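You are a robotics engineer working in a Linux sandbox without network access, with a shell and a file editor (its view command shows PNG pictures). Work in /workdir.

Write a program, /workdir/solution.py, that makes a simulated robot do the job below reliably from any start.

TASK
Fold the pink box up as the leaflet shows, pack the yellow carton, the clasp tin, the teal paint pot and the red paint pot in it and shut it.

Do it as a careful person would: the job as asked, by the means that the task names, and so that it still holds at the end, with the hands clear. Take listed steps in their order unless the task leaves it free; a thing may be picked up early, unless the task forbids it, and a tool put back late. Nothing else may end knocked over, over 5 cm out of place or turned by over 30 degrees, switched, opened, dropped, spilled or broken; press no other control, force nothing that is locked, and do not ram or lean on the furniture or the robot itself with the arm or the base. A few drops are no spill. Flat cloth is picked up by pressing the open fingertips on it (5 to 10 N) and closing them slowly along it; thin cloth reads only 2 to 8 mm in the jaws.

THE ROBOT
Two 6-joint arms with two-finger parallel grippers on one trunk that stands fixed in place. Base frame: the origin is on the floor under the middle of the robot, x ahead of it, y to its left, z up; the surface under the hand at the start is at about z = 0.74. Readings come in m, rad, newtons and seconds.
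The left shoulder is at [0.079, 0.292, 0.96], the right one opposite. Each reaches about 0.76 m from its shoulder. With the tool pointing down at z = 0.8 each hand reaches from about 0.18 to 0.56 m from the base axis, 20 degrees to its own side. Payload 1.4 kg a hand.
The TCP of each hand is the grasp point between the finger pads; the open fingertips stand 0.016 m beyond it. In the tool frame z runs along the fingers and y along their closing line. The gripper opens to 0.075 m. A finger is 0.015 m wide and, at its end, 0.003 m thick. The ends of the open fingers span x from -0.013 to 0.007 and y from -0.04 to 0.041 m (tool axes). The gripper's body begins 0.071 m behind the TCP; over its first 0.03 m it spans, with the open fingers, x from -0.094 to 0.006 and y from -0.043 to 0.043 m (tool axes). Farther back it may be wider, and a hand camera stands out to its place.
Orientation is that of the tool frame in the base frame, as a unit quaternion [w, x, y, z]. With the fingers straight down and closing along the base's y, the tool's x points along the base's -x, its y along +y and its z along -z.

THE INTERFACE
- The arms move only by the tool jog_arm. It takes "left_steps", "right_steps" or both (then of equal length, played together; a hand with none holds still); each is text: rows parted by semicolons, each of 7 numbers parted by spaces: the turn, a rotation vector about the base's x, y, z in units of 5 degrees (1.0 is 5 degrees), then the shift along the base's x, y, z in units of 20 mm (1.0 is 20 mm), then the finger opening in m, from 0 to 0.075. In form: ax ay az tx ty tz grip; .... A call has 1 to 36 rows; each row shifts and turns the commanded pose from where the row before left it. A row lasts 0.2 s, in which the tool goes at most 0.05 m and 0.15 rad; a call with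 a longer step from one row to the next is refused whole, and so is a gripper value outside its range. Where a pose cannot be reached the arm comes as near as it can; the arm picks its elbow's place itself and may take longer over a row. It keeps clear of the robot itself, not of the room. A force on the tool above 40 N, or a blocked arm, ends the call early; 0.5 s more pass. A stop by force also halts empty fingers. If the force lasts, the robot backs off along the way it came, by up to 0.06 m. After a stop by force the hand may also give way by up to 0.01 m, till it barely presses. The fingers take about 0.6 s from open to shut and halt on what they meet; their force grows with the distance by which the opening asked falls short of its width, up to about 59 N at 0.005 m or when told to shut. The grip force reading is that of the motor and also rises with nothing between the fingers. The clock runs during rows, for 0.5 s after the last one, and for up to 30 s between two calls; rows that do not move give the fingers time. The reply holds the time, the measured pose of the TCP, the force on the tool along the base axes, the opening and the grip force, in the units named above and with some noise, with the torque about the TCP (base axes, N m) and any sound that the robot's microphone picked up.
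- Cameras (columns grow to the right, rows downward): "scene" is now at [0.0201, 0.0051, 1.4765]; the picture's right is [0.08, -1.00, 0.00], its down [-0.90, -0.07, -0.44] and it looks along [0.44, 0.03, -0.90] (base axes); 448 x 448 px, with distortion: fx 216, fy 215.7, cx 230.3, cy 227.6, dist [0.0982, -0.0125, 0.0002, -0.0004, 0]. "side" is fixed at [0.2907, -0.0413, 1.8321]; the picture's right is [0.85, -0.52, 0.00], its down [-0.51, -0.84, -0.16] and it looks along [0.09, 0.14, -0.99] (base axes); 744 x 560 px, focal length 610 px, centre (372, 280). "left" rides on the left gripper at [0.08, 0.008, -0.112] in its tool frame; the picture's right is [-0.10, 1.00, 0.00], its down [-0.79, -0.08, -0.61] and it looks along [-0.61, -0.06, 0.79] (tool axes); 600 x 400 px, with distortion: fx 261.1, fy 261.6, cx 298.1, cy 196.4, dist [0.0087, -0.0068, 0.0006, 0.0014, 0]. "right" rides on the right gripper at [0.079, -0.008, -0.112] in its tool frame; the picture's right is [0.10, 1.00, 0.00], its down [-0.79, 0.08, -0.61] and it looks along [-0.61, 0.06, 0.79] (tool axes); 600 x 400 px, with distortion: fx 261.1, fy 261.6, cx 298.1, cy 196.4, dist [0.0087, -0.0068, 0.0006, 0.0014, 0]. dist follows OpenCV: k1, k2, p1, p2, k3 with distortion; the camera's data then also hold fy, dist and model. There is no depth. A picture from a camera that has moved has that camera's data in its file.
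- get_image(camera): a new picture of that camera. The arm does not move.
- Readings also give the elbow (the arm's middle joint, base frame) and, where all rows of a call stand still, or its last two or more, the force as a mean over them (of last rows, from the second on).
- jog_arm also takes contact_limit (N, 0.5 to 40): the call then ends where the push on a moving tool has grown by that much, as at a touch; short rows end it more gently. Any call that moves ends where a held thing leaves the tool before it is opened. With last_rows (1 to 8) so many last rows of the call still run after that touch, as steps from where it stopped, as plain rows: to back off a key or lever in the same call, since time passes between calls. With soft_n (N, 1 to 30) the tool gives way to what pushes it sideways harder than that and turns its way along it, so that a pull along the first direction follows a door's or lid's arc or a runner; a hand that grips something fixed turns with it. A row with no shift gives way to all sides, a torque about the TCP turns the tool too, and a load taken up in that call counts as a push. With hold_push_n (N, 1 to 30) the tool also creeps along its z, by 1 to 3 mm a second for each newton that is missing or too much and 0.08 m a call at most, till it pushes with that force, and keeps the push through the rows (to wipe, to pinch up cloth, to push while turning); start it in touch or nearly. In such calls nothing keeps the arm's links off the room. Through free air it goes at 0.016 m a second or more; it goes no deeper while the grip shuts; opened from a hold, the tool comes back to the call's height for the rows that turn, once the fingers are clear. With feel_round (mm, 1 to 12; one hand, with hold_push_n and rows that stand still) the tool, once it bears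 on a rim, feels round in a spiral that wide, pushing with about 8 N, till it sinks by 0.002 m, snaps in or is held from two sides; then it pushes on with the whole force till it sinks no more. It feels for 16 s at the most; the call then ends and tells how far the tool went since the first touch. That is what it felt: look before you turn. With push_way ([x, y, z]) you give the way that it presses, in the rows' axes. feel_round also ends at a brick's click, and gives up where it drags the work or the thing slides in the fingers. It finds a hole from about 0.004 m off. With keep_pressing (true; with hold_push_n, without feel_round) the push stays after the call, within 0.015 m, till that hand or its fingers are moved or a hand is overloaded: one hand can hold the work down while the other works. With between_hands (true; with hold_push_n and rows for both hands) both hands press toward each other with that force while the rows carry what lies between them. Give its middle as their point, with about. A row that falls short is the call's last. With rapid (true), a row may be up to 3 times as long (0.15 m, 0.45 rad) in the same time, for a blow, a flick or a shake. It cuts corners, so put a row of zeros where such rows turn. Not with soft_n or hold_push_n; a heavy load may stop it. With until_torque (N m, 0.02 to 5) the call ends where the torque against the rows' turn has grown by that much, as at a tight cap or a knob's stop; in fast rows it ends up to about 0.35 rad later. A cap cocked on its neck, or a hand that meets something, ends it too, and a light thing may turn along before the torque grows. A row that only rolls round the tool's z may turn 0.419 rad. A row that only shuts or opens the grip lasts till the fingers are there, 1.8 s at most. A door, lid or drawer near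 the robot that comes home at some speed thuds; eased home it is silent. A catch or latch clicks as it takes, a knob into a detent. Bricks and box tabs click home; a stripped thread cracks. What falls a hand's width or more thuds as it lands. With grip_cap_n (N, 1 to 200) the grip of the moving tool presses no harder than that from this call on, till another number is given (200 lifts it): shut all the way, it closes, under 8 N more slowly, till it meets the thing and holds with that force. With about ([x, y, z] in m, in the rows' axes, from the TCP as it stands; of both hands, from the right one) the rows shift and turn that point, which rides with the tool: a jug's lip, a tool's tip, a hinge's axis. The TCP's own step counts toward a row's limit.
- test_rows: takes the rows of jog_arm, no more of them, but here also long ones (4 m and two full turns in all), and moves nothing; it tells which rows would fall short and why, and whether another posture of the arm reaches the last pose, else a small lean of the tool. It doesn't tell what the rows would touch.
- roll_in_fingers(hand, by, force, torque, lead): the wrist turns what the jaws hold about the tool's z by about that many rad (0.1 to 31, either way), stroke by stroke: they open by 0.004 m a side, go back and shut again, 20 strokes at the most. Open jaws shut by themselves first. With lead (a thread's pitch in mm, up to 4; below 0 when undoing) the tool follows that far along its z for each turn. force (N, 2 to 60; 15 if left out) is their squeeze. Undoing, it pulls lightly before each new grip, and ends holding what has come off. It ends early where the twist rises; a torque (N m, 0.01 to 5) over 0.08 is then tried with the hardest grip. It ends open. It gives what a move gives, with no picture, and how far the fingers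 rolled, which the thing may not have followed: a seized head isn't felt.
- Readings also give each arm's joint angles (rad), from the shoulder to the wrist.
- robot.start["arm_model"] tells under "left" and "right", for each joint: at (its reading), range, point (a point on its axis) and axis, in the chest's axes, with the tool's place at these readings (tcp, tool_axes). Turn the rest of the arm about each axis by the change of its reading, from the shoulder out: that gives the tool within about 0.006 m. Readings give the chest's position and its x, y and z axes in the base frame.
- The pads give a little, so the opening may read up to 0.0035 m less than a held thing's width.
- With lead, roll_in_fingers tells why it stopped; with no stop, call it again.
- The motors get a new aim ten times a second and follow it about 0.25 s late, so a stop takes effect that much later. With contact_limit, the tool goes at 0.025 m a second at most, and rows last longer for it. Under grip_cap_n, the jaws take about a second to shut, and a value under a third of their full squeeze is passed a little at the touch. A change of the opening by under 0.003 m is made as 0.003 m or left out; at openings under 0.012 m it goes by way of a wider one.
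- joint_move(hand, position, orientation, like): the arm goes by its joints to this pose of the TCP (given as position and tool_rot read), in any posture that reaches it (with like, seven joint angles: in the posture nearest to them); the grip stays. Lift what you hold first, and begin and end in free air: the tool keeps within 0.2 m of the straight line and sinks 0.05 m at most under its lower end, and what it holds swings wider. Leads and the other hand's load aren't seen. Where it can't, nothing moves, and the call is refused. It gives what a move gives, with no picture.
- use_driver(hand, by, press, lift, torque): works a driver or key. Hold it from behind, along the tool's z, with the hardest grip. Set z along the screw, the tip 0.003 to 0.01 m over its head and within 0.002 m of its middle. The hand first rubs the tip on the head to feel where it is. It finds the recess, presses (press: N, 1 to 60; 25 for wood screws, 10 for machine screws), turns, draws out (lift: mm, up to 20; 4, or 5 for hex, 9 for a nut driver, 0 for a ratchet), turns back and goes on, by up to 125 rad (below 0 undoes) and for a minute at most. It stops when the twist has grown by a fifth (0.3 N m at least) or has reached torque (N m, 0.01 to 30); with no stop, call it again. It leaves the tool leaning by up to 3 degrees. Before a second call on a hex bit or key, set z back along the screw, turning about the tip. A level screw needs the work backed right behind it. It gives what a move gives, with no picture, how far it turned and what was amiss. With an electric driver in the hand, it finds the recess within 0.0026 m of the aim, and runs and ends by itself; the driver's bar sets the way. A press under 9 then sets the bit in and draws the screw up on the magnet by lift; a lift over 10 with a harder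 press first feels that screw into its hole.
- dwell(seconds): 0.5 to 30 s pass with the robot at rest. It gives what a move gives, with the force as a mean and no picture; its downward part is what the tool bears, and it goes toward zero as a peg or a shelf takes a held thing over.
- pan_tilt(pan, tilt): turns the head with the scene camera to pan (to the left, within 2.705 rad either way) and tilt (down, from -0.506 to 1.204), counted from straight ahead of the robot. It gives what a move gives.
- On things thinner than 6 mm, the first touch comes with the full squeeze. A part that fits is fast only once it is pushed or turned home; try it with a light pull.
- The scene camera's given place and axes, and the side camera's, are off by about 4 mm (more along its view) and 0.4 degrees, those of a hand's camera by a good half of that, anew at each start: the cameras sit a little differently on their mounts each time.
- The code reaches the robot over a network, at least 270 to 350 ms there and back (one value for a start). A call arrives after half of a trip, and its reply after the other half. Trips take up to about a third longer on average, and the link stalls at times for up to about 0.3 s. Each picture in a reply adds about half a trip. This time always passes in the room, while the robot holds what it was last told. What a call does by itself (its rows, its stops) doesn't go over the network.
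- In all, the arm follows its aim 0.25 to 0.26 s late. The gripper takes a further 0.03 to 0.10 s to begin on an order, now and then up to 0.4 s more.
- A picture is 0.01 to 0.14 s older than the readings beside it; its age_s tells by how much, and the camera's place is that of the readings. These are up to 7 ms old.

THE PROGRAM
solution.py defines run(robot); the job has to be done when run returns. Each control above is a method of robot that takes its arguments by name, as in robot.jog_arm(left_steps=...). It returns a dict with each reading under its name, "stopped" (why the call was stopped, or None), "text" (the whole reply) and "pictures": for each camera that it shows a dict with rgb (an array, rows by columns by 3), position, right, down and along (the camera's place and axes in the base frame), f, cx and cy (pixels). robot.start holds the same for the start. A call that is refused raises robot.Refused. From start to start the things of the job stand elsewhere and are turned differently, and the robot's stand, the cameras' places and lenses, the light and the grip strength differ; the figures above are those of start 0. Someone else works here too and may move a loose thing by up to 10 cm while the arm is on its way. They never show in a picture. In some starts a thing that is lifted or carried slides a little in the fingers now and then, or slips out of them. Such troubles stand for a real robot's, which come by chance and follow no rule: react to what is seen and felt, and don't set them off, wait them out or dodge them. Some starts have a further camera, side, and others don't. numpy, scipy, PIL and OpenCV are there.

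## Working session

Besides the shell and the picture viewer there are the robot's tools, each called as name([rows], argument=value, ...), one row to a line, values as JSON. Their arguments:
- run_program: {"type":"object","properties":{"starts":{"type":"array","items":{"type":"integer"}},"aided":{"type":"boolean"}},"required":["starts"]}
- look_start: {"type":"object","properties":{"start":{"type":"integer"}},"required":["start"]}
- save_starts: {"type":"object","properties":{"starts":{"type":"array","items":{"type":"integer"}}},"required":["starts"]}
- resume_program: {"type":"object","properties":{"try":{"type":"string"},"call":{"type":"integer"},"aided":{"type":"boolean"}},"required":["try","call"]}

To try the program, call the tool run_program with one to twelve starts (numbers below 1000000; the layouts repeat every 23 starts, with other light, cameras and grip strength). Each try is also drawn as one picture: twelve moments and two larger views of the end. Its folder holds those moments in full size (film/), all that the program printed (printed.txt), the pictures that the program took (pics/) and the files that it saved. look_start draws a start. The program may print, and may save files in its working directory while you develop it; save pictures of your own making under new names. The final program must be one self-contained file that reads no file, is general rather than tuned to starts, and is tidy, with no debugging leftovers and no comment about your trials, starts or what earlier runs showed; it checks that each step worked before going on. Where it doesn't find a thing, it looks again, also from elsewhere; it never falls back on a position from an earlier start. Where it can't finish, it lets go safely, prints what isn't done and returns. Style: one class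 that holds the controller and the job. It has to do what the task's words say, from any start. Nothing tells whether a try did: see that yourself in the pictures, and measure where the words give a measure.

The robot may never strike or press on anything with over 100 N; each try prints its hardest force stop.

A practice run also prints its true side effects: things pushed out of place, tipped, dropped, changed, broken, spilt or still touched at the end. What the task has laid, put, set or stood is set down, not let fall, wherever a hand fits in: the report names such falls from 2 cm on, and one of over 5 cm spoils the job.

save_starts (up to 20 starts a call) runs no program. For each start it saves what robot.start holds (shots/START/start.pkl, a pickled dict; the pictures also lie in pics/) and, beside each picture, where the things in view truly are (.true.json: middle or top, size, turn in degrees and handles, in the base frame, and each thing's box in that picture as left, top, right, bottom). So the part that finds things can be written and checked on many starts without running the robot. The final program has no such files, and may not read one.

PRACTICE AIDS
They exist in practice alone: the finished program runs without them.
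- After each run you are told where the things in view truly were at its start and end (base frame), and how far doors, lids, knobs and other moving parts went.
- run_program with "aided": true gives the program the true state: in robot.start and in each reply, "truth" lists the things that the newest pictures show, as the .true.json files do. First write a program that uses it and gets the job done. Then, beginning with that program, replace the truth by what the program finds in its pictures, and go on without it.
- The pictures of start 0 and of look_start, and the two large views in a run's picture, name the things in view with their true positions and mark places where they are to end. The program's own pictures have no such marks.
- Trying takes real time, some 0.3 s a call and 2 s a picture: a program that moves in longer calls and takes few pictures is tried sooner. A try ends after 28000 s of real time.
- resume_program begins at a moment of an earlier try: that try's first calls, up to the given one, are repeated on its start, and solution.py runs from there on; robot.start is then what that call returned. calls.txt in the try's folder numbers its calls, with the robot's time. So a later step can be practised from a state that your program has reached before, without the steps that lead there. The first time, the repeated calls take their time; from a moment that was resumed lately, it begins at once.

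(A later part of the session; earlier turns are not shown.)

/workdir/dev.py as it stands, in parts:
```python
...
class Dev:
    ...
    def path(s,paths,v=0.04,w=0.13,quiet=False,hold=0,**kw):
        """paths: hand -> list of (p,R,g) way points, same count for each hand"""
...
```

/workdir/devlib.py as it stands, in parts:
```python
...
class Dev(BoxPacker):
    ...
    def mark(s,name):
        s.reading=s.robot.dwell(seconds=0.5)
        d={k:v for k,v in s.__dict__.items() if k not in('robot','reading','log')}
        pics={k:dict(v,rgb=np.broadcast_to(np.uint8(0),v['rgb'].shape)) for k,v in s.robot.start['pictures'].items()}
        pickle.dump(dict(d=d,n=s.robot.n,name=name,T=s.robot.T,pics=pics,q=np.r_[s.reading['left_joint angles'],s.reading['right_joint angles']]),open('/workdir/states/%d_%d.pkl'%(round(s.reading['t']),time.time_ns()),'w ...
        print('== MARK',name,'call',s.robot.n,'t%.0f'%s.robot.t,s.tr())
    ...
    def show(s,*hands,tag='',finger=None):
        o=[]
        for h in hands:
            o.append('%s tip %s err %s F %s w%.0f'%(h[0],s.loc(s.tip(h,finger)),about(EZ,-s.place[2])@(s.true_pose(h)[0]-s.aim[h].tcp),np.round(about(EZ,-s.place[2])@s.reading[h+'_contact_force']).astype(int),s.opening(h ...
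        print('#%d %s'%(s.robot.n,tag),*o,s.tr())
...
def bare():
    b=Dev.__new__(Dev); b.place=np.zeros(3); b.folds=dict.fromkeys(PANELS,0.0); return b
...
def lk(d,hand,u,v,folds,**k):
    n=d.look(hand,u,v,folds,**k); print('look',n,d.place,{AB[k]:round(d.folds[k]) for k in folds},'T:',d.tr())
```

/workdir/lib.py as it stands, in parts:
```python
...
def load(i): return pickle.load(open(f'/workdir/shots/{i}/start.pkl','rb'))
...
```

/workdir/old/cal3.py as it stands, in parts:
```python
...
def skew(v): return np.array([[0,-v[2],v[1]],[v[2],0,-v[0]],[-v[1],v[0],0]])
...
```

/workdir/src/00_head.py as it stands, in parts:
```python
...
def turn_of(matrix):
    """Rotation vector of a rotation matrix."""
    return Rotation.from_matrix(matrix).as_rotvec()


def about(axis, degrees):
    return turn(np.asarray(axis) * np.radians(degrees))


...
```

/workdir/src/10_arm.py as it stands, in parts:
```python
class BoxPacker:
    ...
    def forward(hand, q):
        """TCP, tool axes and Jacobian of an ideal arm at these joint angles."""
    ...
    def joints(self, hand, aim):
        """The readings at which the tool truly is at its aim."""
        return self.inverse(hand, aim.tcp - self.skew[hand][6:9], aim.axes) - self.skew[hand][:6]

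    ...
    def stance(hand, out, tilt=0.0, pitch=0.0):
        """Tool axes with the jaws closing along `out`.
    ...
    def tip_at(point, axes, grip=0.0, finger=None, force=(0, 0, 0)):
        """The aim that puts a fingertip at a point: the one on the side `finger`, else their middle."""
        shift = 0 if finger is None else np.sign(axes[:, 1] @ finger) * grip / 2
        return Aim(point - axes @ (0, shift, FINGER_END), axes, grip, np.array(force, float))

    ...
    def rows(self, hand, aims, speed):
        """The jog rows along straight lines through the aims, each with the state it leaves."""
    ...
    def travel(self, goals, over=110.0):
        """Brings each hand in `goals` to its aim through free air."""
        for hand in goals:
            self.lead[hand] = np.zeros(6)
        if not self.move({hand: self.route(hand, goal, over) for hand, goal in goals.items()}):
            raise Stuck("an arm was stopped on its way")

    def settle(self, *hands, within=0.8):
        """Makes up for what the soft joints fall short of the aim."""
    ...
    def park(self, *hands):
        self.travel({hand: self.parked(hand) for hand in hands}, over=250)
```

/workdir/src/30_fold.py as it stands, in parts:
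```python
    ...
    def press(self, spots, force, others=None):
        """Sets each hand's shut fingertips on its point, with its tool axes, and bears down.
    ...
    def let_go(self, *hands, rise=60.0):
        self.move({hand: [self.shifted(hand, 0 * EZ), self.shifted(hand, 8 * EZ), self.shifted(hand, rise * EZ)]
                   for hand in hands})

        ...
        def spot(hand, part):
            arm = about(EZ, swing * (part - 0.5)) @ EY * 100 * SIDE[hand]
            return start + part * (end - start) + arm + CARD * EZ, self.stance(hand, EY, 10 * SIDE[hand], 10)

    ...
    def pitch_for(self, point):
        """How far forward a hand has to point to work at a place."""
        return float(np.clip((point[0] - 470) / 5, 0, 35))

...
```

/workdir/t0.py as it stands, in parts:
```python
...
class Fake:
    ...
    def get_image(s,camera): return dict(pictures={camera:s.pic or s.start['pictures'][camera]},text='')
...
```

```bash
cd /workdir && ls runs/025_start1 runs/025_start1/pics | head -40; cat runs/025_start1/printed.txt | tail -40; ls v | head -60; cat mont.py
```

```text
runs/025_start1:
calls.txt
film
film.png
moves.pkl
pics
printed.txt
shot_091.pkl
shot_111.pkl
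shot_141.pkl
solution.py

runs/025_start1/pics:
119_right.json
119_right.png
143_right.json
143_right.png
177_right.json
177_right.png
resumed slid # 83 dq -0.0018
#87 slid l tip [-95.2 -32.2  -0.1] err [-2.6 -0.3 -2.6] F [-2  7 12] w0 r tip [107.8 -28.8  -0.9] err [ 0.5 -2.3 -3.4] F [-1  6 10] w0  | 391 12 1 y-90 t0
look 140 [391.9  10.6 -90.4] {} T:  | 391 12 2 y-90 t0
#95 22 True -5.0 r tip [110.9   2.4  82.7] err [-4.9  2.6  0.7] F [ 7 -2  0] w75 LS=22 RS=4 FW=2 BW=6 | 391 18 34 y-91 t22
#97 15 r tip [117.7   2.2  56.2] err [-2.9  2.2  0. ] F [-1  2 -3] w74 LS=17 RS=2 FW=2 BW=5 | 391 16 27 y-91 t17
#98 top l tip [-102.8   -2.2   -3.2] err [-3.2 -2.  -5.7] F [-3 -1 26] w0 r tip [ 53.6   0.7 155.4] err [ 7.9  0.6 -2.8] F [ 6 -5 -3] w75 LS=47 RS=7 FW=3 BW=15 | 391 39 65 y-91 t47
#100  LS=15 | 390 14 1 y-91 t0
#105 15 l tip [-115.9    1.3   55.3] err [ 4.7  0.9 -0.8] F [ 1  4 -3] w75 LS=25 RS=13 BW=4 | 390 12 20 y-91 t13
#106 top r tip [101.6  -3.2  -4.1] err [ 1.9 -3.1 -6.5] F [ 2  0 23] w0 l tip [-49.8  -0.4 154.1] err [-4.1 -0.4 -4.1] F [-6 -7  0] w75 LS=34 RS=43 FW=2 BW=14 | 390 -9 61 y-91 t43
#108  LS=21 RS=13 | 390 12 1 y-91 t0
look 136 [389.9  11.1 -90.5] {'LS': 24, 'RS': 14} T: LS=21 RS=13 | 390 12 1 y-91 t0
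== MARK prebent call 112 t231 LS=21 RS=13 | 390 12 1 y-91 t0
#118 under l tip [-123.9   -0.1    3.2] err [-0.9 -0.1  0.2] F [-1  0  2] w30 LS=21 RS=13 | 390 12 1 y-91 t0
#119 70 l tip [-104.6   -2.3   30.9] err [-4.  -2.2 -3.1] F [-5 -5 -1] w30 LS=59 RS=13 | 390 12 1 y-91 t0
#121 goal l tip [-67.2   0.   16.3] err [-5.3  0.2 -0.4] F [-7  0  9] w30 LS=136 RS=13 LFE=-2 LBE=-2 | 390 12 1 y-91 t0
reached 145.0582524165023
#124 more l tip [-63.5  -0.1  14.4] err [-1.8 -0.1 -2.1] F [-14  -5  13] w30 LS=143 RS=13 LFE=-17 LBE=-17 | 390 12 1 y-91 t0
reached 152.99376003133625
#126  LS=80 RS=13 LFE=-5 LBE=-5 | 390 6 1 y-90 t0
#130 under r tip [124.6  -0.4   2. ] err [ 1.1 -0.5 -0.9] F [ 3 -4  1] w30 LS=79 RS=21 LFE=-5 LBE=-5 | 390 6 1 y-90 t0
#131 70 r tip [105.7   0.2  29.6] err [ 4.8  0.  -4.4] F [ 4  0 -5] w30 LS=79 RS=63 LFE=-5 LBE=-5 | 390 6 2 y-90 t1
#133 goal r tip [69.4 -2.3 15.6] err [ 7.1 -2.2 -1.1] F [12 -1 11] w30 LS=79 RS=139 LFE=-5 RFE=-7 LBE=-5 RBE=-7 | 390 7 1 y-90 t0
reached 143.35507568190098
#136 more r tip [63.7 -1.5 14.7] err [ 1.8 -1.5 -1.8] F [16 -5  8] w31 LS=79 RS=145 LFE=-5 RFE=-26 LBE=-5 RBE=-26 | 390 10 1 y-90 t0
reached 152.1838455686994
#138  LS=79 RS=81 LFE=-5 RFE=-10 LBE=-5 RBE=-10 | 391 14 1 y-90 t0
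look 98 [390.5  12.7 -90. ] {'LS': 83, 'RS': 85} T: LS=79 RS=81 LFE=-5 RFE=-10 LBE=-5 RBE=-10 | 391 14 1 y-90 t0
== MARK sides call 142 t287 LS=79 RS=81 LFE=-5 RFE=-10 LBE=-5 RBE=-10 | 391 14 1 y-90 t0
a.png
b.png
c.png
cal0.pkl
cal0.png
cal1.pkl
cal1.png
cal2.pkl
cal2.png
m.png
o0.png
o1.png
import sys,glob,os
from PIL import Image,ImageDraw
def last(): return sorted(glob.glob('/workdir/runs/*'))[-1]
def mont(files,cols=3,w=600,out='/workdir/v/m.png',flip=True):
    ims=[]
    for f in files:
        im=Image.open(f).convert('RGB')
        if flip and ('left' in os.path.basename(f) or 'right' in os.path.basename(f)): im=im.rotate(180)
        im=im.resize((w,int(im.height*w/im.width)),Image.LANCZOS)
        ImageDraw.Draw(im).text((3,3),os.path.basename(f),fill=(255,255,0)); ims.append(im)
    rows=[ims[i:i+cols] for i in range(0,len(ims),cols)]
    W=Image.new('RGB',(cols*w,sum(max(i.height for i in r) for r in rows)));y=0
    for r in rows:
        for k,i in enumerate(r): W.paste(i,(k*w,y))
        y+=max(i.height for i in r)
    W.save(out)
if __name__=='__main__':
    import argparse
    a=argparse.ArgumentParser();a.add_argument('-r',default=None);a.add_argument('-c',type=int,default=3);a.add_argument('-w',type=int,default=600);a.add_argument('-p',default='*');a.add_argument('-s',default=':');a.add_argument('-o',default='m');a=a.parse_args()
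    r=glob.glob(f'/workdir/runs/{a.r}*')[0] if a.r else last()
    fs=[f for f in sorted(glob.glob(f'{r}/pics/{a.p}.png')) if not os.path.basename(f).startswith('000')]
    fs=eval(f'fs[{a.s}]'); print(r,len(fs)); mont(fs,a.c,a.w,f'/workdir/v/{a.o}.png')
```

View /workdir/start0/pics/000_side.png

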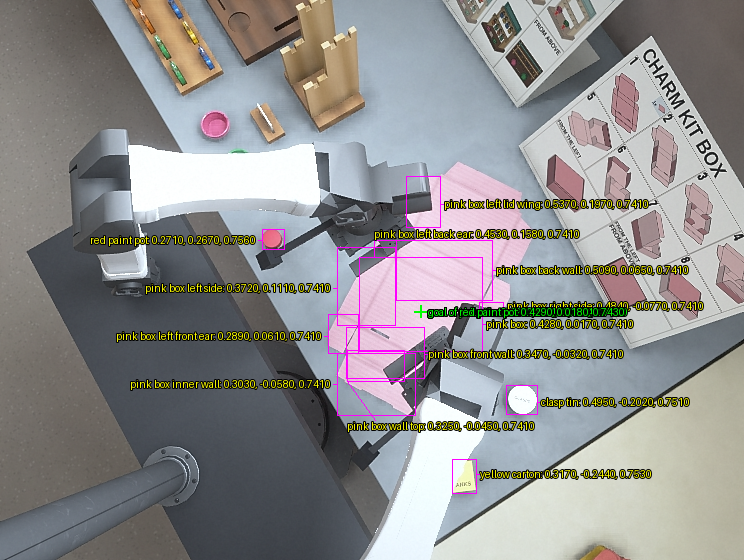

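```bash
cd /workdir && python mont.py -r 025 -p '*right' -c 2 -s '1:' && python - <<'E'
import pickle,glob
d=pickle.load(open('runs/025_start1/shot_141.pkl','rb'))
for k,v in d['T'].items():
    if 'pink' in v['name'] or k in('yellow carton','clasp tin'): print(v)
E
```

```text
/workdir/runs/025_start1 2Traceback (most recent call last):
  File "<stdin>", line 2, in <module>
ModuleNotFoundError: No module named 'box'
```

View /workdir/v/m.png

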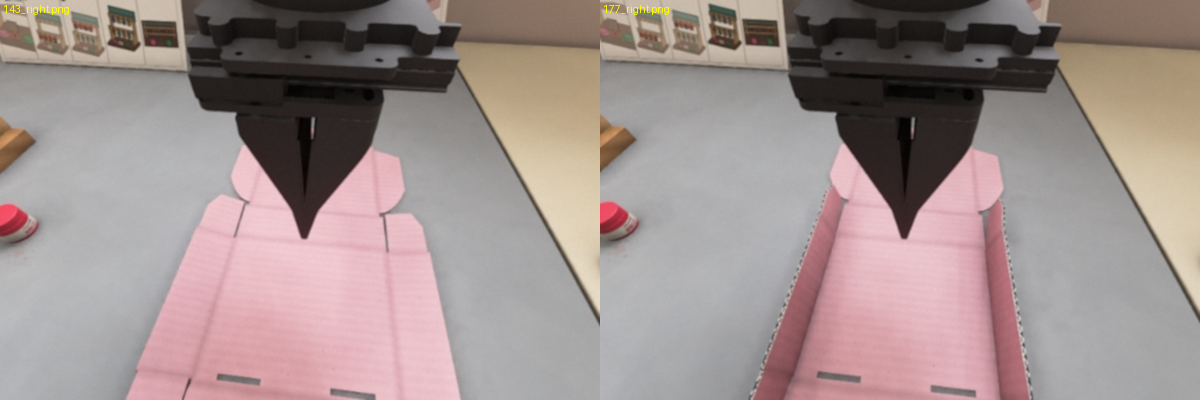

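```bash
cd /workdir && cat >> src/30_fold.py <<'E'

    def fold_ear(self, hand, end):
        """Sweeps an ear round with one finger and pinches it against its side wall."""
        side = SIDE[hand]
        inward = self.way(side, 0)
        axes = self.stance(hand, inward, 0, min(15, self.pitch_for(self.spot(0, 70 * end))))

        def finger(a, b, grip=60, z=23.0, force=(0, 0)):
            point = self.spot(side * (a - 86.5), end * (68.2 + b), z)
            return self.tip_at(point, axes, grip, inward, self.way(side * force[0], end * force[1]))

        if end < 0:
            sweep = [finger(-30, 42), finger(-8, 42), finger(20, 42, force=(1, -0.5)), finger(32, 20, force=(0.5, -1.5)),
                     finger(30, -5, force=(-0.5, -1.5)), finger(26, -12, 36, force=(-1, -1))]
            pinch = finger(7, -12, 12)
        else:
            sweep = [finger(-30, 32), finger(-8, 32), finger(20, 28, force=(1, -0.5)), finger(32, 2, force=(0.5, -1.5)),
                     finger(28, -20, force=(-0.5, -1.5)), finger(26, -25, 36, force=(-1, -1))]
            pinch = finger(7, -25, 12)
        self.travel({hand: sweep[0]}, over=85)
        self.settle(hand, within=1.5)
        for aim in sweep[1:]:
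            self.go(hand, aim, speed=60)
            self.show(hand, tag="sweep", finger=inward)
        self.go(hand, pinch, pinch, pinch, speed=30)
        self.show(hand, tag="pinch", finger=inward)
        back = [aim._replace(force=np.zeros(3)) for aim in sweep[:2:-1]]
        self.go(hand, *back, back[-1]._replace(tcp=back[-1].tcp + 45 * EZ), speed=80)
        self.show(hand, tag="off", finger=inward)
E
cat > solution.py <<'E'
import sys; sys.path.insert(0,'/workdir')
from devlib import *
def run(robot):
    d=Dev(robot)
    for h in ('right','left'):
        o=OTHER[h]; s=SIDE[h]
        d.travel({h:d.tip_at(d.spot(-s*150,-100,90),d.stance(h,EY),60)})
        d.press({o:(d.spot(35*s,0,CARD),d.stance(o,d.way(s,0),15))},15)
        d.fold_ear(h,-1); robot.get_image(camera=h); d.robot.n+=1
        d.fold_ear(h,1); robot.get_image(camera=h); d.robot.n+=1
        d.let_go(o,rise=90); d.show()
    d.park('left'); lk(d,'right',0,0,{'left side':10,'right side':10})
    d.mark('ears')
E
```

```text
(no output)
```

resume_program(try="025_start1", call=142, aided=true)

```text
start 1: the program ran to its end; ended at 375 s after 56 calls; force stops 0; side effects: none; picture: runs/026_start1/film.png
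truly, at the start (base frame, m): pink box middle [0.461, 0.035, 0.741], turned -91.0 degrees; yellow carton middle [0.366, -0.161, 0.753], turned -152.0 degrees; pink box inside top [0.462, 0.035, 0.743], turned -91.0 degrees; clasp tin middle [0.68, -0.177, 0.751], turned 92.0 degrees; teal paint pot middle [0.405, 0.264, 0.756], turned -136.0 degrees; red paint pot middle [0.564, 0.198, 0.756], turned 179.0 degrees; folded t-shirt middle [0.45, -0.513, 0.771], turned -89.0 degrees; folded t-shirt middle [0.441, -0.51, 0.75], turned -91.0 degrees; pink box left front ear middle [0.367, 0.146, 0.741], turned to -0.0 degrees (shut 90.0, open 0.0); pink box inner wall middle [0.315, 0.039, 0.741], turned to 0.0 degrees (shut 90.0, open 0.0); pink box wall top middle [0.341, 0.038, 0.741], turned to -0.0 degrees (shut 90.0, open 0.0); pink box front wall middle [0.367, 0.037, 0.741], turned to -0.0 degrees (shut 90.0, open 0.0); pink box left side middle [0.464, 0.144, 0.741], turned to 0.0 degrees (shut 90.0, open 0.0); pink box right front ear middle [0.361, -0.072, 0.741], turned to -0.0 degrees (shut 90.0, open 0.0); pink box left back ear middle [0.557, 0.141, 0.741], turned to 0.0 degrees (shut 90.0, open 0.0); green clay dish middle [0.34, 0.476, 0.751], turned -90.0 degrees
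truly, at the end (base frame, m): pink box middle [0.375, 0.017, 0.741], turned -88.0 degrees; yellow carton middle [0.3, -0.346, 0.753], turned 180.0 degrees; pink box inside top [0.376, 0.017, 0.743], turned -88.0 degrees; clasp tin middle [0.458, -0.337, 0.751], turned 81.0 degrees; teal paint pot middle [0.29, 0.329, 0.756], turned -130.0 degrees; red paint pot middle [0.444, 0.353, 0.756], turned -171.0 degrees; pink box left back ear middle [0.446, 0.085, 0.768], turned to 78.2 degrees (shut 90.0, open 0.0); pink box right side middle [0.378, -0.073, 0.764], turned to 80.9 degrees (shut 90.0, open 0.0); pink box left side middle [0.372, 0.107, 0.764], turned to 79.4 degrees (shut 90.0, open 0.0); pink box back wall middle [0.469, 0.02, 0.742], turned to 0.4 degrees (shut 90.0, open 0.0); pink box right back ear middle [0.471, -0.069, 0.764], turned to 1.8 degrees (shut 90.0, open 0.0); pink box front wall middle [0.28, 0.014, 0.742], turned to 0.2 degrees (shut 90.0, open 0.0); pink box right front ear middle [0.281, -0.076, 0.764], turned to 0.2 degrees (shut 90.0, open 0.0); pink box left front ear middle [0.275, 0.104, 0.764], turned to -0.6 degrees (shut 90.0, open 0.0); pink box wall top middle [0.255, 0.013, 0.742], turned to -0.7 degrees (shut 90.0, open 0.0); pink box inner wall middle [0.229, 0.012, 0.741], turned to 0.2 degrees (shut 90.0, open 0.0)
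truly, parts that move: pink box left front ear turns from 90 (shut) to 0 (open) degrees: -0 at the start, -17.1 to 7.3 on the way, -0.6 at the end; pink box inner wall turns from 90 (shut) to 0 (open) degrees: 0 at the start, 0 to 1.3 on the way, 0.2 at the end; pink box wall top turns from 90 (shut) to 0 (open) degrees: -0 at the start, -1.3 to 0.4 on the way, -0.7 at the end; pink box front wall turns from 90 (shut) to 0 (open) degrees: -0 at the start, -3.9 to 3.1 on the way, 0.2 at the end; pink box left side turns from 90 (shut) to 0 (open) degrees: 0 at the start, 0 to 142.8 on the way, 79.4 at the end; pink box right front ear turns from 90 (shut) to 0 (open) degrees: -0 at the start, -26 to 11 on the way, 0.2 at the end; pink box left back ear turns from 90 (shut) to 0 (open) degrees: 0 at the start, -17.1 to 148.2 on the way, 78.2 at the end; pink box right side turns from 90 (shut) to 0 (open) degrees: -0 at the start, -0 to 145.4 on the way, 80.9 at the end
 [69.8 74.7 23. ] err [10.1 24.4  1.4] F [ 2 14  4] w59 LS=79 RS=104 LFE=-5 LBE=-5 RBE=18 BW=-3 LID=2 | 380 22 2 y-92 t1
#164 sweep r tip [72.4 66.4 23.6] err [10.9 21.8  1.4] F [6 8 4] w36 LS=79 RS=104 LFE=-5 LBE=-5 RBE=17 BW=-2 LID=2 | 379 22 2 y-92 t1
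#165 pinch r tip [80.1 47.9 22.5] err [ 0.3  4.4 -0.5] F [-3  5  0] w12 LS=79 RS=100 LFE=-5 LBE=-5 RBE=3 | 379 22 1 y-93 t0
#166 off r tip [55.8 69.6 68. ] err [ 1.4 -0.1 -0. ] F [ 0 -1 -1] w60 LS=79 RS=81 LFE=-5 LBE=-5 RBE=2 | 380 22 1 y-92 t0
#168  LS=79 RS=81 LFE=-5 LBE=-5 RBE=2 | 380 22 1 y-92 t0
#176 sweep l tip [ -97.8 -111.7   23. ] err [-2.9 -1.6  0.4] F [-4 -2  2] w60 LS=98 RS=81 LFE=3 LBE=-5 RBE=2 | 380 22 1 y-92 t0
#177 sweep l tip [ -81.7 -116.6   22.1] err [-13.7  -5.8   1.1] F [-7 -5  1] w59 LS=115 RS=81 LFE=7 LBE=-5 RBE=2 FW=-2 | 378 20 2 y-91 t0
#178 sweep l tip [ -79.  -109.5   23.9] err [-22.4 -19.    3.5] F [-6 -8  4] w59 LS=121 RS=81 LFE=7 LBE=-5 RBE=2 FW=-3 | 378 20 2 y-91 t1
#179 sweep l tip [-71.2 -74.1  24. ] err [-13.4  -9.5   2.7] F [-5 -6  4] w59 LS=135 RS=81 LFE=-2 LBE=-5 RBE=2 | 379 19 1 y-91 t0
#180 sweep l tip [-72.1 -61.9  23.4] err [-10.8  -5.1   1.3] F [-5 -4  1] w36 LS=133 RS=81 LBE=-5 RBE=2 | 379 19 1 y-91 t0
#181 pinch l tip [-84.8 -58.5  23.3] err [-5.  -2.1  0.5] F [1 2 1] w12 LS=116 RS=81 LBE=-5 RBE=2 | 379 19 1 y-91 t0
#182 off l tip [-56.  -84.7  66.9] err [-1.3  3.5 -0.7] F [ 2  4 -2] w60 LS=80 RS=81 LBE=-5 RBE=2 | 375 16 1 y-88 t0
#186 sweep l tip [-93.6  98.5  23.4] err [ 0.8 -1.4  0.2] F [-4 -7  2] w60 LS=83 RS=81 LBE=11 RBE=2 | 375 16 1 y-88 t0
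#187 sweep l tip [-66.4  92.   24.7] err [ 0.  -3.9  1.4] F [-4 -6  0] w60 LS=89 RS=81 LBE=40 RBE=2 | 375 16 1 y-88 t0
#188 sweep l tip [-51.9  67.5  22.9] err [ 2.4 -2.7 -0.6] F [ 4  9 -1] w60 LS=89 RS=81 LBE=77 RBE=2 | 375 16 1 y-88 t0
#189 sweep l tip [-57.9  43.3  22.3] err [ 0.5 -4.7 -1. ] F [ 4  9 -1] w60 LS=84 RS=81 LBE=112 RBE=2 | 375 16 1 y-88 t0
#190 sweep l tip [-63.1  40.6  21.7] err [-2.6 -2.3 -1.3] F [-1  2  0] w36 LS=79 RS=81 LBE=118 RBE=2 | 375 16 1 y-88 t0
#191 pinch l tip [-80.   42.2  22.1] err [-0.4 -0.9 -0.9] F [ 0  2 -3] w12 LS=90 RS=81 LBE=148 RBE=2 | 375 16 1 y-88 t0
#192 off l tip [-54.3  69.1  66.9] err [ 0.2 -0.8 -1.3] F [ 0  1 -2] w60 LS=79 RS=81 LBE=78 RBE=2 | 375 16 1 y-88 t0
#194  LS=79 RS=81 LBE=78 RBE=2 | 375 17 1 y-88 t0
look 107 [374.5  15.1 -88. ] {'LS': 83, 'RS': 85} T: LS=79 RS=81 LBE=78 RBE=2 | 375 17 1 y-88 t0
== MARK ears call 198 t374 LS=79 RS=81 LBE=78 RBE=2 | 375 17 1 y-88 t0
```

```bash
cd /workdir && head -18 runs/026_start1/printed.txt; python mont.py -r 026 -p '*' -c 3
```

```text
resumed sides # 142 dq -0.0018
#148 sweep r tip [  94.7 -112.9   23.1] err [ 0.2 -2.8  0.5] F [ 3 -3  0] w60 LS=79 RS=88 LFE=-5 LBE=-5 RBE=-10 | 391 14 1 y-90 t0
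#149 sweep r tip [  74.5 -112.2   23.3] err [ 7.3 -1.9  1.5] F [ 5 -2  1] w60 LS=79 RS=109 LFE=-5 RFE=11 LBE=-5 RBE=-10 FW=-2 | 391 14 2 y-90 t1
#150 sweep r tip [  73.6 -107.9   24.6] err [ 17.8 -17.6   3.8] F [ 4 -4  1] w60 LS=79 RS=115 LFE=-5 RFE=11 LBE=-5 RBE=-10 FW=-4 | 391 14 3 y-90 t1
#151 sweep r tip [ 77.3 -87.7  26.5] err [ 19.4 -22.    5.8] F [ 6 -9  2] w60 LS=79 RS=114 LFE=-5 RFE=10 LBE=-5 RBE=-10 FW=-3 | 391 14 2 y-90 t1
#152 sweep r tip [ 78.9 -75.1  26. ] err [ 17.1 -17.4   4.3] F [ 6 -8  2] w36 LS=79 RS=112 LFE=-5 RFE=5 LBE=-5 RBE=-10 | 392 14 2 y-90 t0
#153 pinch r tip [ 85.1 -62.3  23.3] err [ 5.2 -5.7  0.5] F [-2  2 -1] w12 LS=79 RS=103 LFE=-5 RFE=2 LBE=-5 RBE=-10 | 392 14 1 y-90 t0
#154 off r tip [ 56.2 -87.5  67.8] err [1.4 0.7 0.3] F [ 0  1 -2] w60 LS=79 RS=81 LFE=-5 LBE=-5 RBE=-10 | 391 15 1 y-90 t0
#160 sweep r tip [93.7 99.1 25.9] err [-0.8 -0.8  2.7] F [  5 -11   2] w60 LS=79 RS=86 LFE=-5 LBE=-5 | 391 15 1 y-90 t0
#161 sweep r tip [74.  97.3 25.6] err [6.7 1.1 3.4] F [10 -7  3] w59 LS=79 RS=99 LFE=-5 LBE=-5 RBE=18 | 391 15 2 y-90 t0
#162 sweep r tip [69.5 93.4 25.6] err [13.5 21.6  4.2] F [ 6 13  8] w59 LS=79 RS=105 LFE=-5 LBE=-5 RBE=18 BW=-3 LID=2 | 391 15 2 y-90 t1
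#163 sweep r tip [69.8 74.7 23. ] err [10.1 24.4  1.4] F [ 2 14  4] w59 LS=79 RS=104 LFE=-5 LBE=-5 RBE=18 BW=-3 LID=2 | 380 22 2 y-92 t1
#164 sweep r tip [72.4 66.4 23.6] err [10.9 21.8  1.4] F [6 8 4] w36 LS=79 RS=104 LFE=-5 LBE=-5 RBE=17 BW=-2 LID=2 | 379 22 2 y-92 t1
#165 pinch r tip [80.1 47.9 22.5] err [ 0.3  4.4 -0.5] F [-3  5  0] w12 LS=79 RS=100 LFE=-5 LBE=-5 RBE=3 | 379 22 1 y-93 t0
#166 off r tip [55.8 69.6 68. ] err [ 1.4 -0.1 -0. ] F [ 0 -1 -1] w60 LS=79 RS=81 LFE=-5 LBE=-5 RBE=2 | 380 22 1 y-92 t0
#168  LS=79 RS=81 LFE=-5 LBE=-5 RBE=2 | 380 22 1 y-92 t0
#176 sweep l tip [ -97.8 -111.7   23. ] err [-2.9 -1.6  0.4] F [-4 -2  2] w60 LS=98 RS=81 LFE=3 LBE=-5 RBE=2 | 380 22 1 y-92 t0
#177 sweep l tip [ -81.7 -116.6   22.1] err [-13.7  -5.8   1.1] F [-7 -5  1] w59 LS=115 RS=81 LFE=7 LBE=-5 RBE=2 FW=-2 | 378 20 2 y-91 t0
/workdir/runs/026_start1 5
```

View /workdir/runs/026_start1/film.png

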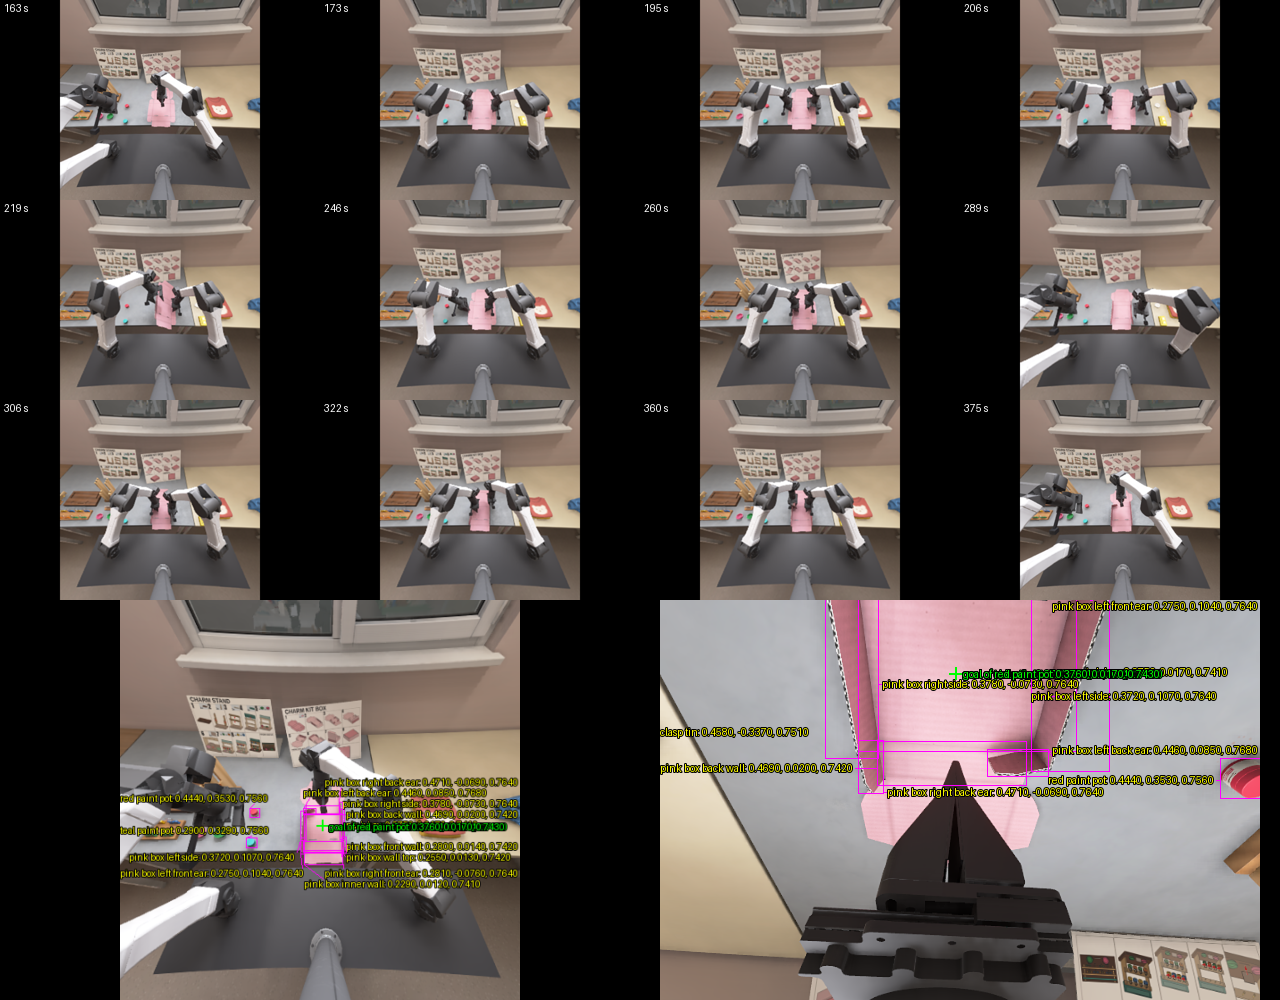

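```bash
cd /workdir && python - <<'E'
s=open('src/30_fold.py').read()
s=s[:s.index('    def fold_ear')]
s+='''    def fold_ear(self, hand, end):
        """Sweeps an ear round with one finger and pinches it against its side wall.

        The fingertip starts low and far out on the ear, or the side wall would lean in and jam it.
        """
        side = SIDE[hand]
        inward = self.way(side, 0)
        pitch = 12 if end < 0 else self.pitch_for(self.spot(0, 70))

        def finger(a, b, tilt, roll, grip, push=(0, 0)):
            axes = about(EZ, -side * roll) @ self.stance(hand, -inward, tilt, pitch)
            point = self.spot(side * (a - 86.5), end * (68.2 + b), 20)
            return self.tip_at(point, axes, grip, inward, self.way(side * push[0], end * push[1]))

        if end < 0:
            sweep = [finger(-28, 50, 35, 0, 0), finger(-6, 50, 35, 0, 0), finger(18, 48, 35, 20, 0, (1, 0)),
                     finger(36, 32, 25, 25, 20, (0.5, -1)), finger(42, 12, 8, 10, 62, (0, -1.5)),
                     finger(34, -6, 0, 0, 56, (-0.5, -1.5)), finger(26, -14, 0, 0, 36, (-1, -1))]
            pinch = finger(17, -16, 0, 0, 21)
        else:
            sweep = [finger(-28, 42, 35, 0, 0), finger(-6, 42, 35, 0, 0), finger(16, 40, 35, 0, 0, (1, 0)),
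                     finger(32, 26, 25, 0, 20, (0.5, -1)), finger(37, 4, 8, 0, 60, (0, -1.5)),
                     finger(32, -16, 0, 0, 54, (-0.5, -1.5)), finger(26, -25, 0, 0, 36, (-1, -1))]
            pinch = finger(17, -27, 0, 0, 21)
        self.travel({hand: sweep[0]}, over=85)
        self.settle(hand, within=1.5)
        for aim in sweep[1:]:
            self.go(hand, aim, speed=60)
            self.show(hand, tag="sweep", finger=inward)
        self.go(hand, pinch, pinch, pinch, speed=30)
        self.show(hand, tag="pinch", finger=inward)
        back = [aim._replace(force=np.zeros(3)) for aim in sweep[:3:-1]]
        self.go(hand, *back, back[-1]._replace(tcp=back[-1].tcp + 45 * EZ), speed=80)
        self.show(hand, tag="off", finger=inward)
'''
open('src/30_fold.py','w').write(s)
from devlib import *
import glob
st=[pickle.load(open(f,'rb')) for f in glob.glob('states/287_*.pkl')][0]
b=bare(); b.__dict__.update(st['d'])
for h in SIDE:
  for roll in(25,):
    side=SIDE[h]; ax=about(EZ,-side*roll)@b.stance(h,-b.way(side,0),0,0); print(h,'camera dir',ax[:,0])
E
sed -i 's/; robot.get_image(camera=h); d.robot.n+=1//' solution.py; cat solution.py
```

```text
left camera dir [-0.9  0.4  0. ]
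right camera dir [-0.9 -0.4  0. ]
import sys; sys.path.insert(0,'/workdir')
from devlib import *
def run(robot):
    d=Dev(robot)
    for h in ('right','left'):
        o=OTHER[h]; s=SIDE[h]
        d.travel({h:d.tip_at(d.spot(-s*150,-100,90),d.stance(h,EY),60)})
        d.press({o:(d.spot(35*s,0,CARD),d.stance(o,d.way(s,0),15))},15)
        d.fold_ear(h,-1)
        d.fold_ear(h,1)
        d.let_go(o,rise=90); d.show()
    d.park('left'); lk(d,'right',0,0,{'left side':10,'right side':10})
    d.mark('ears')
```

```bash
cd /workdir && sed -i 's/axes = about(EZ, -side \* roll) @ self.stance(hand, -inward/axes = about(EZ, side * roll) @ self.stance(hand, -inward/' src/30_fold.py && grep -n "side \* roll" src/30_fold.py
```

```text
151:            axes = about(EZ, side * roll) @ self.stance(hand, -inward, tilt, pitch)
```

resume_program(try="025_start1", call=142, aided=true)

```text
start 1: the program crashed; ended at 298 s after 5 calls; force stops 0; side effects: kit box is still touched; picture: runs/027_start1/film.png
truly, at the start (base frame, m): pink box middle [0.461, 0.035, 0.741], turned -91.0 degrees; yellow carton middle [0.366, -0.161, 0.753], turned -152.0 degrees; pink box inside top [0.462, 0.035, 0.743], turned -91.0 degrees; clasp tin middle [0.68, -0.177, 0.751], turned 92.0 degrees; teal paint pot middle [0.405, 0.264, 0.756], turned -136.0 degrees; red paint pot middle [0.564, 0.198, 0.756], turned 179.0 degrees; folded t-shirt middle [0.45, -0.513, 0.771], turned -89.0 degrees; folded t-shirt middle [0.441, -0.51, 0.75], turned -91.0 degrees; pink box left front ear middle [0.367, 0.146, 0.741], turned to -0.0 degrees (shut 90.0, open 0.0); pink box inner wall middle [0.315, 0.039, 0.741], turned to 0.0 degrees (shut 90.0, open 0.0); pink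 box wall top middle [0.341, 0.038, 0.741], turned to -0.0 degrees (shut 90.0, open 0.0); pink box front wall middle [0.367, 0.037, 0.741], turned to -0.0 degrees (shut 90.0, open 0.0); pink box left side middle [0.464, 0.144, 0.741], turned to 0.0 degrees (shut 90.0, open 0.0); pink box right front ear middle [0.361, -0.072, 0.741], turned to -0.0 degrees (shut 90.0, open 0.0); pink box left back ear middle [0.557, 0.141, 0.741], turned to 0.0 degrees (shut 90.0, open 0.0); green clay dish middle [0.34, 0.476, 0.751], turned -90.0 degrees
truly, at the end (base frame, m): pink box middle [0.391, 0.014, 0.741], turned -90.0 degrees; yellow carton middle [0.3, -0.346, 0.753], turned 180.0 degrees; pink box inside top [0.392, 0.014, 0.743], turned -90.0 degrees; clasp tin middle [0.458, -0.337, 0.751], turned 81.0 degrees; teal paint pot middle [0.29, 0.329, 0.756], turned -130.0 degrees; red paint pot middle [0.444, 0.353, 0.756], turned -171.0 degrees; pink box right front ear middle [0.294, -0.081, 0.763], turned to -9.7 degrees (shut 90.0, open 0.0); pink box left side middle [0.391, 0.105, 0.764], turned to 79.3 degrees (shut 90.0, open 0.0); pink box back wall middle [0.485, 0.014, 0.742], turned to 0.2 degrees (shut 90.0, open 0.0); pink box front wall middle [0.296, 0.014, 0.742], turned to 0.1 degrees (shut 90.0, open 0.0); pink box left back ear middle [0.484, 0.106, 0.763], turned to -4.7 degrees (shut 90.0, open 0.0); pink box left front ear middle [0.294, 0.107, 0.763], turned to -4.7 degrees (shut 90.0, open 0.0); pink box right side middle [0.39, -0.076, 0.764], turned to 81.0 degrees (shut 90.0, open 0.0); pink box wall top middle [0.27, 0.014, 0.742], turned to -0.0 degrees (shut 90.0, open 0.0); pink box inner wall middle [0.245, 0.014, 0.742], turned to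 -0.0 degrees (shut 90.0, open 0.0); pink box right back ear middle [0.484, -0.081, 0.763], turned to -9.7 degrees (shut 90.0, open 0.0)
truly, parts that move: pink box left front ear turns from 90 (shut) to 0 (open) degrees: -0 at the start, -4.7 to -0 on the way, -4.7 at the end; pink box inner wall turns from 90 (shut) to 0 (open) degrees: 0 at the start, 0 to 0 on the way, -0 at the end; pink box wall top turns from 90 (shut) to 0 (open) degrees: -0 at the start, -0 to -0 on the way, -0 at the end; pink box front wall turns from 90 (shut) to 0 (open) degrees: -0 at the start, -0 to 0.1 on the way, 0.1 at the end; pink box left side turns from 90 (shut) to 0 (open) degrees: 0 at the start, 0 to 79.3 on the way, 79.3 at the end; pink box right front ear turns from 90 (shut) to 0 (open) degrees: -0 at the start, -9.7 to -0 on the way, -9.7 at the end; pink box left back ear turns from 90 (shut) to 0 (open) degrees: 0 at the start, -4.7 to 0 on the way, -4.7 at the end; pink box right side turns from 90 (shut) to 0 (open) degrees: 81.1 at the start, 81 to 81.1 on the way, 81 at the end
resumed sides # 142 dq -0.0018
   >> #147 right hand out of reach, approached as far as the arm can: row 7 (row 7: the arm would meet the robot's body; short by 0.022 m and 0.0 rad)
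Traceback (most recent call last):
  File "solution.py", line 9, in run
    d.fold_ear(h,-1)
    ~~~~~~~~~~^^^^^^
  File "box.py", line 743, in fold_ear
    self.travel({hand: sweep[0]}, over=85)
    ~~~~~~~~~~~^^^^^^^^^^^^^^^^^^^^^^^^^^^
  File "box.py", line 283, in travel
    raise Stuck("an arm was stopped on its way")
box.Stuck: an arm was stopped on its way
```

```bash
cd /workdir && head -22 runs/027_start1/printed.txt
```

```text
resumed sides # 142 dq -0.0018
   >> #147 right hand out of reach, approached as far as the arm can: row 7 (row 7: the arm would meet the robot's body; short by 0.022 m and 0.0 rad)
Traceback (most recent call last):
  File "solution.py", line 9, in run
    d.fold_ear(h,-1)
    ~~~~~~~~~~^^^^^^
  File "box.py", line 743, in fold_ear
    self.travel({hand: sweep[0]}, over=85)
    ~~~~~~~~~~~^^^^^^^^^^^^^^^^^^^^^^^^^^^
  File "box.py", line 283, in travel
    raise Stuck("an arm was stopped on its way")
box.Stuck: an arm was stopped on its way
```

```bash
cd /workdir && cp solution.py t_ears.py && cat > solution.py <<'E'
import sys; sys.path.insert(0,'/workdir')
from devlib import *
import re
def run(robot):
    d=Dev(robot)
    d.park('left')
    def test(h,aim):
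        tcp,axes=d.sent[h]; rows=[]
        for a in (aim._replace(tcp=aim.tcp+(150,0,120)),aim._replace(tcp=aim.tcp+(150,0,0)),aim):
            t,R,_=d.forward(h,d.joints(h,a))
            rows.append(' '.join('%.4f'%x for x in (*np.degrees(turn_of(R@axes.T))/5,*(t-tcp)/20,0.0))); tcp,axes=t,R
        return robot.test_rows(**{h+'_steps':';'.join(rows)})['text']
    first=True
    for h in ('right','left'):
      s=SIDE[h]
      if h=='left': d.park('right')
      for y,tilt,pitch,z,roll in [(100,0,0,20,0),(100,0,12,20,0),(100,0,25,20,0),(100,35,0,20,0),(100,35,12,20,0),(100,35,-10,20,0),(100,20,0,20,0),(100,0,0,60,0),(100,0,0,100,0),(200,0,0,20,0),(0,0,0,20,0),(100,35,0,20,25),(100,35,0,20,-25),(30,0,0,5,-90),(30,15,0,5,-89),(30,35,0,5,-89)]:
        ax=about(EZ,s*roll)@d.stance(h,s*EY,tilt,pitch)
        if roll==-89: ax=d.stance(h,-EX,tilt,pitch)
        lo,hi=140,380
        for _ in range(6):
            x=(lo+hi)/2; t=test(h,d.tip_at(np.array([x,s*y,z]),ax))
            if first: print(t); first=False
            if 'short' in t and 'none' not in t[:60] and 'row' in t and ('would' in t or 'out of' in t): lo=x; why=t
            else: hi=x
        cam=np.array([hi,s*y,z])+ax@(80,0,-128)
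        print(h,y,tilt,pitch,z,roll,'xmin %.0f'%hi,'cam',cam,'skew',d.skew[h][6:9],why[-90:].replace('\n',' ') if lo>140 else '')
E
```

```text
(no output)
```

resume_program(try="025_start1", call=142, aided=true)

```text
start 1: the program crashed; ended at 321 s after 98 calls; force stops 0; side effects: none; picture: runs/028_start1/film.png
truly, at the start (base frame, m): pink box middle [0.461, 0.035, 0.741], turned -91.0 degrees; yellow carton middle [0.366, -0.161, 0.753], turned -152.0 degrees; pink box inside top [0.462, 0.035, 0.743], turned -91.0 degrees; clasp tin middle [0.68, -0.177, 0.751], turned 92.0 degrees; teal paint pot middle [0.405, 0.264, 0.756], turned -136.0 degrees; red paint pot middle [0.564, 0.198, 0.756], turned 179.0 degrees; folded t-shirt middle [0.45, -0.513, 0.771], turned -89.0 degrees; folded t-shirt middle [0.441, -0.51, 0.75], turned -91.0 degrees; pink box left front ear middle [0.367, 0.146, 0.741], turned to -0.0 degrees (shut 90.0, open 0.0); pink box inner wall middle [0.315, 0.039, 0.741], turned to 0.0 degrees (shut 90.0, open 0.0); pink box wall top middle [0.341, 0.038, 0.741], turned to -0.0 degrees (shut 90.0, open 0.0); pink box front wall middle [0.367, 0.037, 0.741], turned to -0.0 degrees (shut 90.0, open 0.0); pink box left side middle [0.464, 0.144, 0.741], turned to 0.0 degrees (shut 90.0, open 0.0); pink box right front ear middle [0.361, -0.072, 0.741], turned to -0.0 degrees (shut 90.0, open 0.0); pink box left back ear middle [0.557, 0.141, 0.741], turned to 0.0 degrees (shut 90.0, open 0.0); green clay dish middle [0.34, 0.476, 0.751], turned -90.0 degrees
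truly, at the end (base frame, m): pink box middle [0.391, 0.014, 0.741], turned -90.0 degrees; yellow carton middle [0.3, -0.346, 0.753], turned 180.0 degrees; pink box inside top [0.392, 0.014, 0.743], turned -90.0 degrees; clasp tin middle [0.458, -0.337, 0.751], turned 81.0 degrees; teal paint pot middle [0.29, 0.329, 0.756], turned -130.0 degrees; red paint pot middle [0.444, 0.353, 0.756], turned -171.0 degrees; pink box left side middle [0.391, 0.105, 0.764], turned to 79.3 degrees (shut 90.0, open 0.0); pink box left back ear middle [0.484, 0.106, 0.763], turned to -4.7 degrees (shut 90.0, open 0.0); pink box back wall middle [0.485, 0.014, 0.742], turned to 0.2 degrees (shut 90.0, open 0.0); pink box right side middle [0.39, -0.076, 0.764], turned to 81.1 degrees (shut 90.0, open 0.0); pink box right back ear middle [0.484, -0.08, 0.763], turned to -9.7 degrees (shut 90.0, open 0.0); pink box left front ear middle [0.294, 0.107, 0.763], turned to -4.7 degrees (shut 90.0, open 0.0); pink box front wall middle [0.296, 0.014, 0.742], turned to 0.1 degrees (shut 90.0, open 0.0); pink box lid middle [0.574, 0.014, 0.742], turned to -0.2 degrees (shut 90.0, open 0.0); pink box left lid wing middle [0.577, 0.112, 0.742], turned to 1.3 degrees (shut 90.0, open 0.0); pink box wall top middle [0.27, 0.014, 0.742], turned to -0.0 degrees (shut 90.0, open 0.0)
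truly, parts that move: pink box left front ear turns from 90 (shut) to 0 (open) degrees: -0 at the start, -4.7 to -0 on the way, -4.7 at the end; pink box inner wall turns from 90 (shut) to 0 (open) degrees: 0 at the start, 0 to 0 on the way, -0 at the end; pink box wall top turns from 90 (shut) to 0 (open) degrees: -0 at the start, -0 to -0 on the way, -0 at the end; pink box front wall turns from 90 (shut) to 0 (open) degrees: -0 at the start, -0 to 0.1 on the way, 0.1 at the end; pink box left side turns from 90 (shut) to 0 (open) degrees: 0 at the start, 0 to 79.3 on the way, 79.3 at the end; pink box right front ear turns from 90 (shut) to 0 (open) degrees: -0 at the start, -9.7 to -0 on the way, -9.7 at the end; pink box left back ear turns from 90 (shut) to 0 (open) degrees: 0 at the start, -4.7 to 0 on the way, -4.7 at the end; pink box right side turns from 90 (shut) to 0 (open) degrees: 81.1 at the start, 81.1 to 81.1 on the way, 81.1 at the end
ght 100 20 0 20 0 xmin 170 cam [  90.  -143.8  140.3] skew [ 5.1 -3.4 -2. ] from here; it does with the tool turned by [-0.175, 0.175, 0.052] rad about the base axes)
right 100 0 0 60 0 xmin 170 cam [  90. -100.  188.] skew [ 5.1 -3.4 -2. ] ot's body; short by 0.006 m and 0.0 rad; no clear posture reaches the last pose from here)
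right 100 0 0 100 0 xmin 166 cam [  86.2 -100.   228. ] skew [ 5.1 -3.4 -2. ] ot's body; short by 0.007 m and 0.0 rad; no clear posture reaches the last pose from here)
right 200 0 0 20 0 xmin 174 cam [  93.8 -200.   148. ] skew [ 5.1 -3.4 -2. ]  from here; it does with the tool turned by [-0.262, 0.0, -0.017] rad about the base axes)
right 0 0 0 20 0 xmin 174 cam [ 93.8   0.  148. ] skew [ 5.1 -3.4 -2. ] e from here; it does with the tool turned by [-0.175, 0.192, 0.0] rad about the base axes)
right 100 35 0 20 25 xmin 282 cam [ 179.  -132.7  124.9] skew [ 5.1 -3.4 -2. ] e from here; it does with the tool turned by [-0.227, 0.122, 0.0] rad about the base axes)
right 100 35 0 20 -25 xmin 211 cam [ 169.8 -200.3  124.9] skew [ 5.1 -3.4 -2. ]  from here; it does with the tool turned by [-0.244, -0.105, 0.0] rad about the base axes)
right 30 0 0 5 -90 xmin 211 cam [ 211.2 -110.   133. ] skew [ 5.1 -3.4 -2. ] e from here; it does with the tool turned by [-0.175, 0.192, 0.0] rad about the base axes)
right 30 15 0 5 -89 xmin 234 cam [ 200.6 -110.   128.6] skew [ 5.1 -3.4 -2. ] e from here; it does with the tool turned by [-0.244, 0.0, -0.07] rad about the base axes)
right 30 35 0 5 -89 xmin 275 cam [ 201.6 -110.   109.9] skew [ 5.1 -3.4 -2. ] from here; it does with the tool turned by [-0.14, 0.192, -0.105] rad about the base axes)
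   >> #144 right hand out of reach, approached as far as the arm can: row 3 (row 3: joint 4 at its end (1 is at the shoulder); short by 0.012 m and 0.035 rad)
Traceback (most recent call last):
  File "solution.py", line 16, in run
    if h=='left': d.park('right')
                  ~~~~~~^^^^^^^^^
  File "box.py", line 303, in park
    self.travel({hand: self.parked(hand) for hand in hands}, over=250)
    ~~~~~~~~~~~^^^^^^^^^^^^^^^^^^^^^^^^^^^^^^^^^^^^^^^^^^^^^^^^^^^^^^^
  File "box.py", line 283, in travel
    raise Stuck("an arm was stopped on its way")
box.Stuck: an arm was stopped on its way
```

```bash
cd /workdir && cut -c1-110 runs/028_start1/printed.txt | head -24
```

```text
resumed sides # 142 dq -0.0018
every row is in reach
right 100 0 0 20 0 xmin 170 cam [  90. -100.  148.] skew [ 5.1 -3.4 -2. ] pose from here; it does with the too
right 100 0 12 20 0 xmin 192 cam [  87.6 -100.   128.6] skew [ 5.1 -3.4 -2. ] rom here; it does with the tool 
right 100 0 25 20 0 xmin 316 cam [ 189.7 -100.   102.2] skew [ 5.1 -3.4 -2. ] rom here; it does with the tool 
right 100 35 0 20 0 xmin 256 cam [ 176.2 -173.4  124.9] skew [ 5.1 -3.4 -2. ] ose from here; it does with the 
right 100 35 12 20 0 xmin 290 cam [ 185.1 -162.3  108.9] skew [ 5.1 -3.4 -2. ] rom here; it does with the tool
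right 100 35 -10 20 0 xmin 162 cam [ 105.9 -180.3  134.6] skew [ 5.1 -3.4 -2. ] ose from here; it does with th
right 100 20 0 20 0 xmin 170 cam [  90.  -143.8  140.3] skew [ 5.1 -3.4 -2. ] from here; it does with the tool
right 100 0 0 60 0 xmin 170 cam [  90. -100.  188.] skew [ 5.1 -3.4 -2. ] ot's body; short by 0.006 m and 0.0 
right 100 0 0 100 0 xmin 166 cam [  86.2 -100.   228. ] skew [ 5.1 -3.4 -2. ] ot's body; short by 0.007 m and 
right 200 0 0 20 0 xmin 174 cam [  93.8 -200.   148. ] skew [ 5.1 -3.4 -2. ]  from here; it does with the tool
right 0 0 0 20 0 xmin 174 cam [ 93.8   0.  148. ] skew [ 5.1 -3.4 -2. ] e from here; it does with the tool tur
right 100 35 0 20 25 xmin 282 cam [ 179.  -132.7  124.9] skew [ 5.1 -3.4 -2. ] e from here; it does with the t
right 100 35 0 20 -25 xmin 211 cam [ 169.8 -200.3  124.9] skew [ 5.1 -3.4 -2. ]  from here; it does with the t
right 30 0 0 5 -90 xmin 211 cam [ 211.2 -110.   133. ] skew [ 5.1 -3.4 -2. ] e from here; it does with the too
right 30 15 0 5 -89 xmin 234 cam [ 200.6 -110.   128.6] skew [ 5.1 -3.4 -2. ] e from here; it does with the to
right 30 35 0 5 -89 xmin 275 cam [ 201.6 -110.   109.9] skew [ 5.1 -3.4 -2. ] from here; it does with the tool
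   >> #144 right hand out of reach, approached as far as the arm can: row 3 (row 3: joint 4 at its end (1 is a
Traceback (most recent call last):
```

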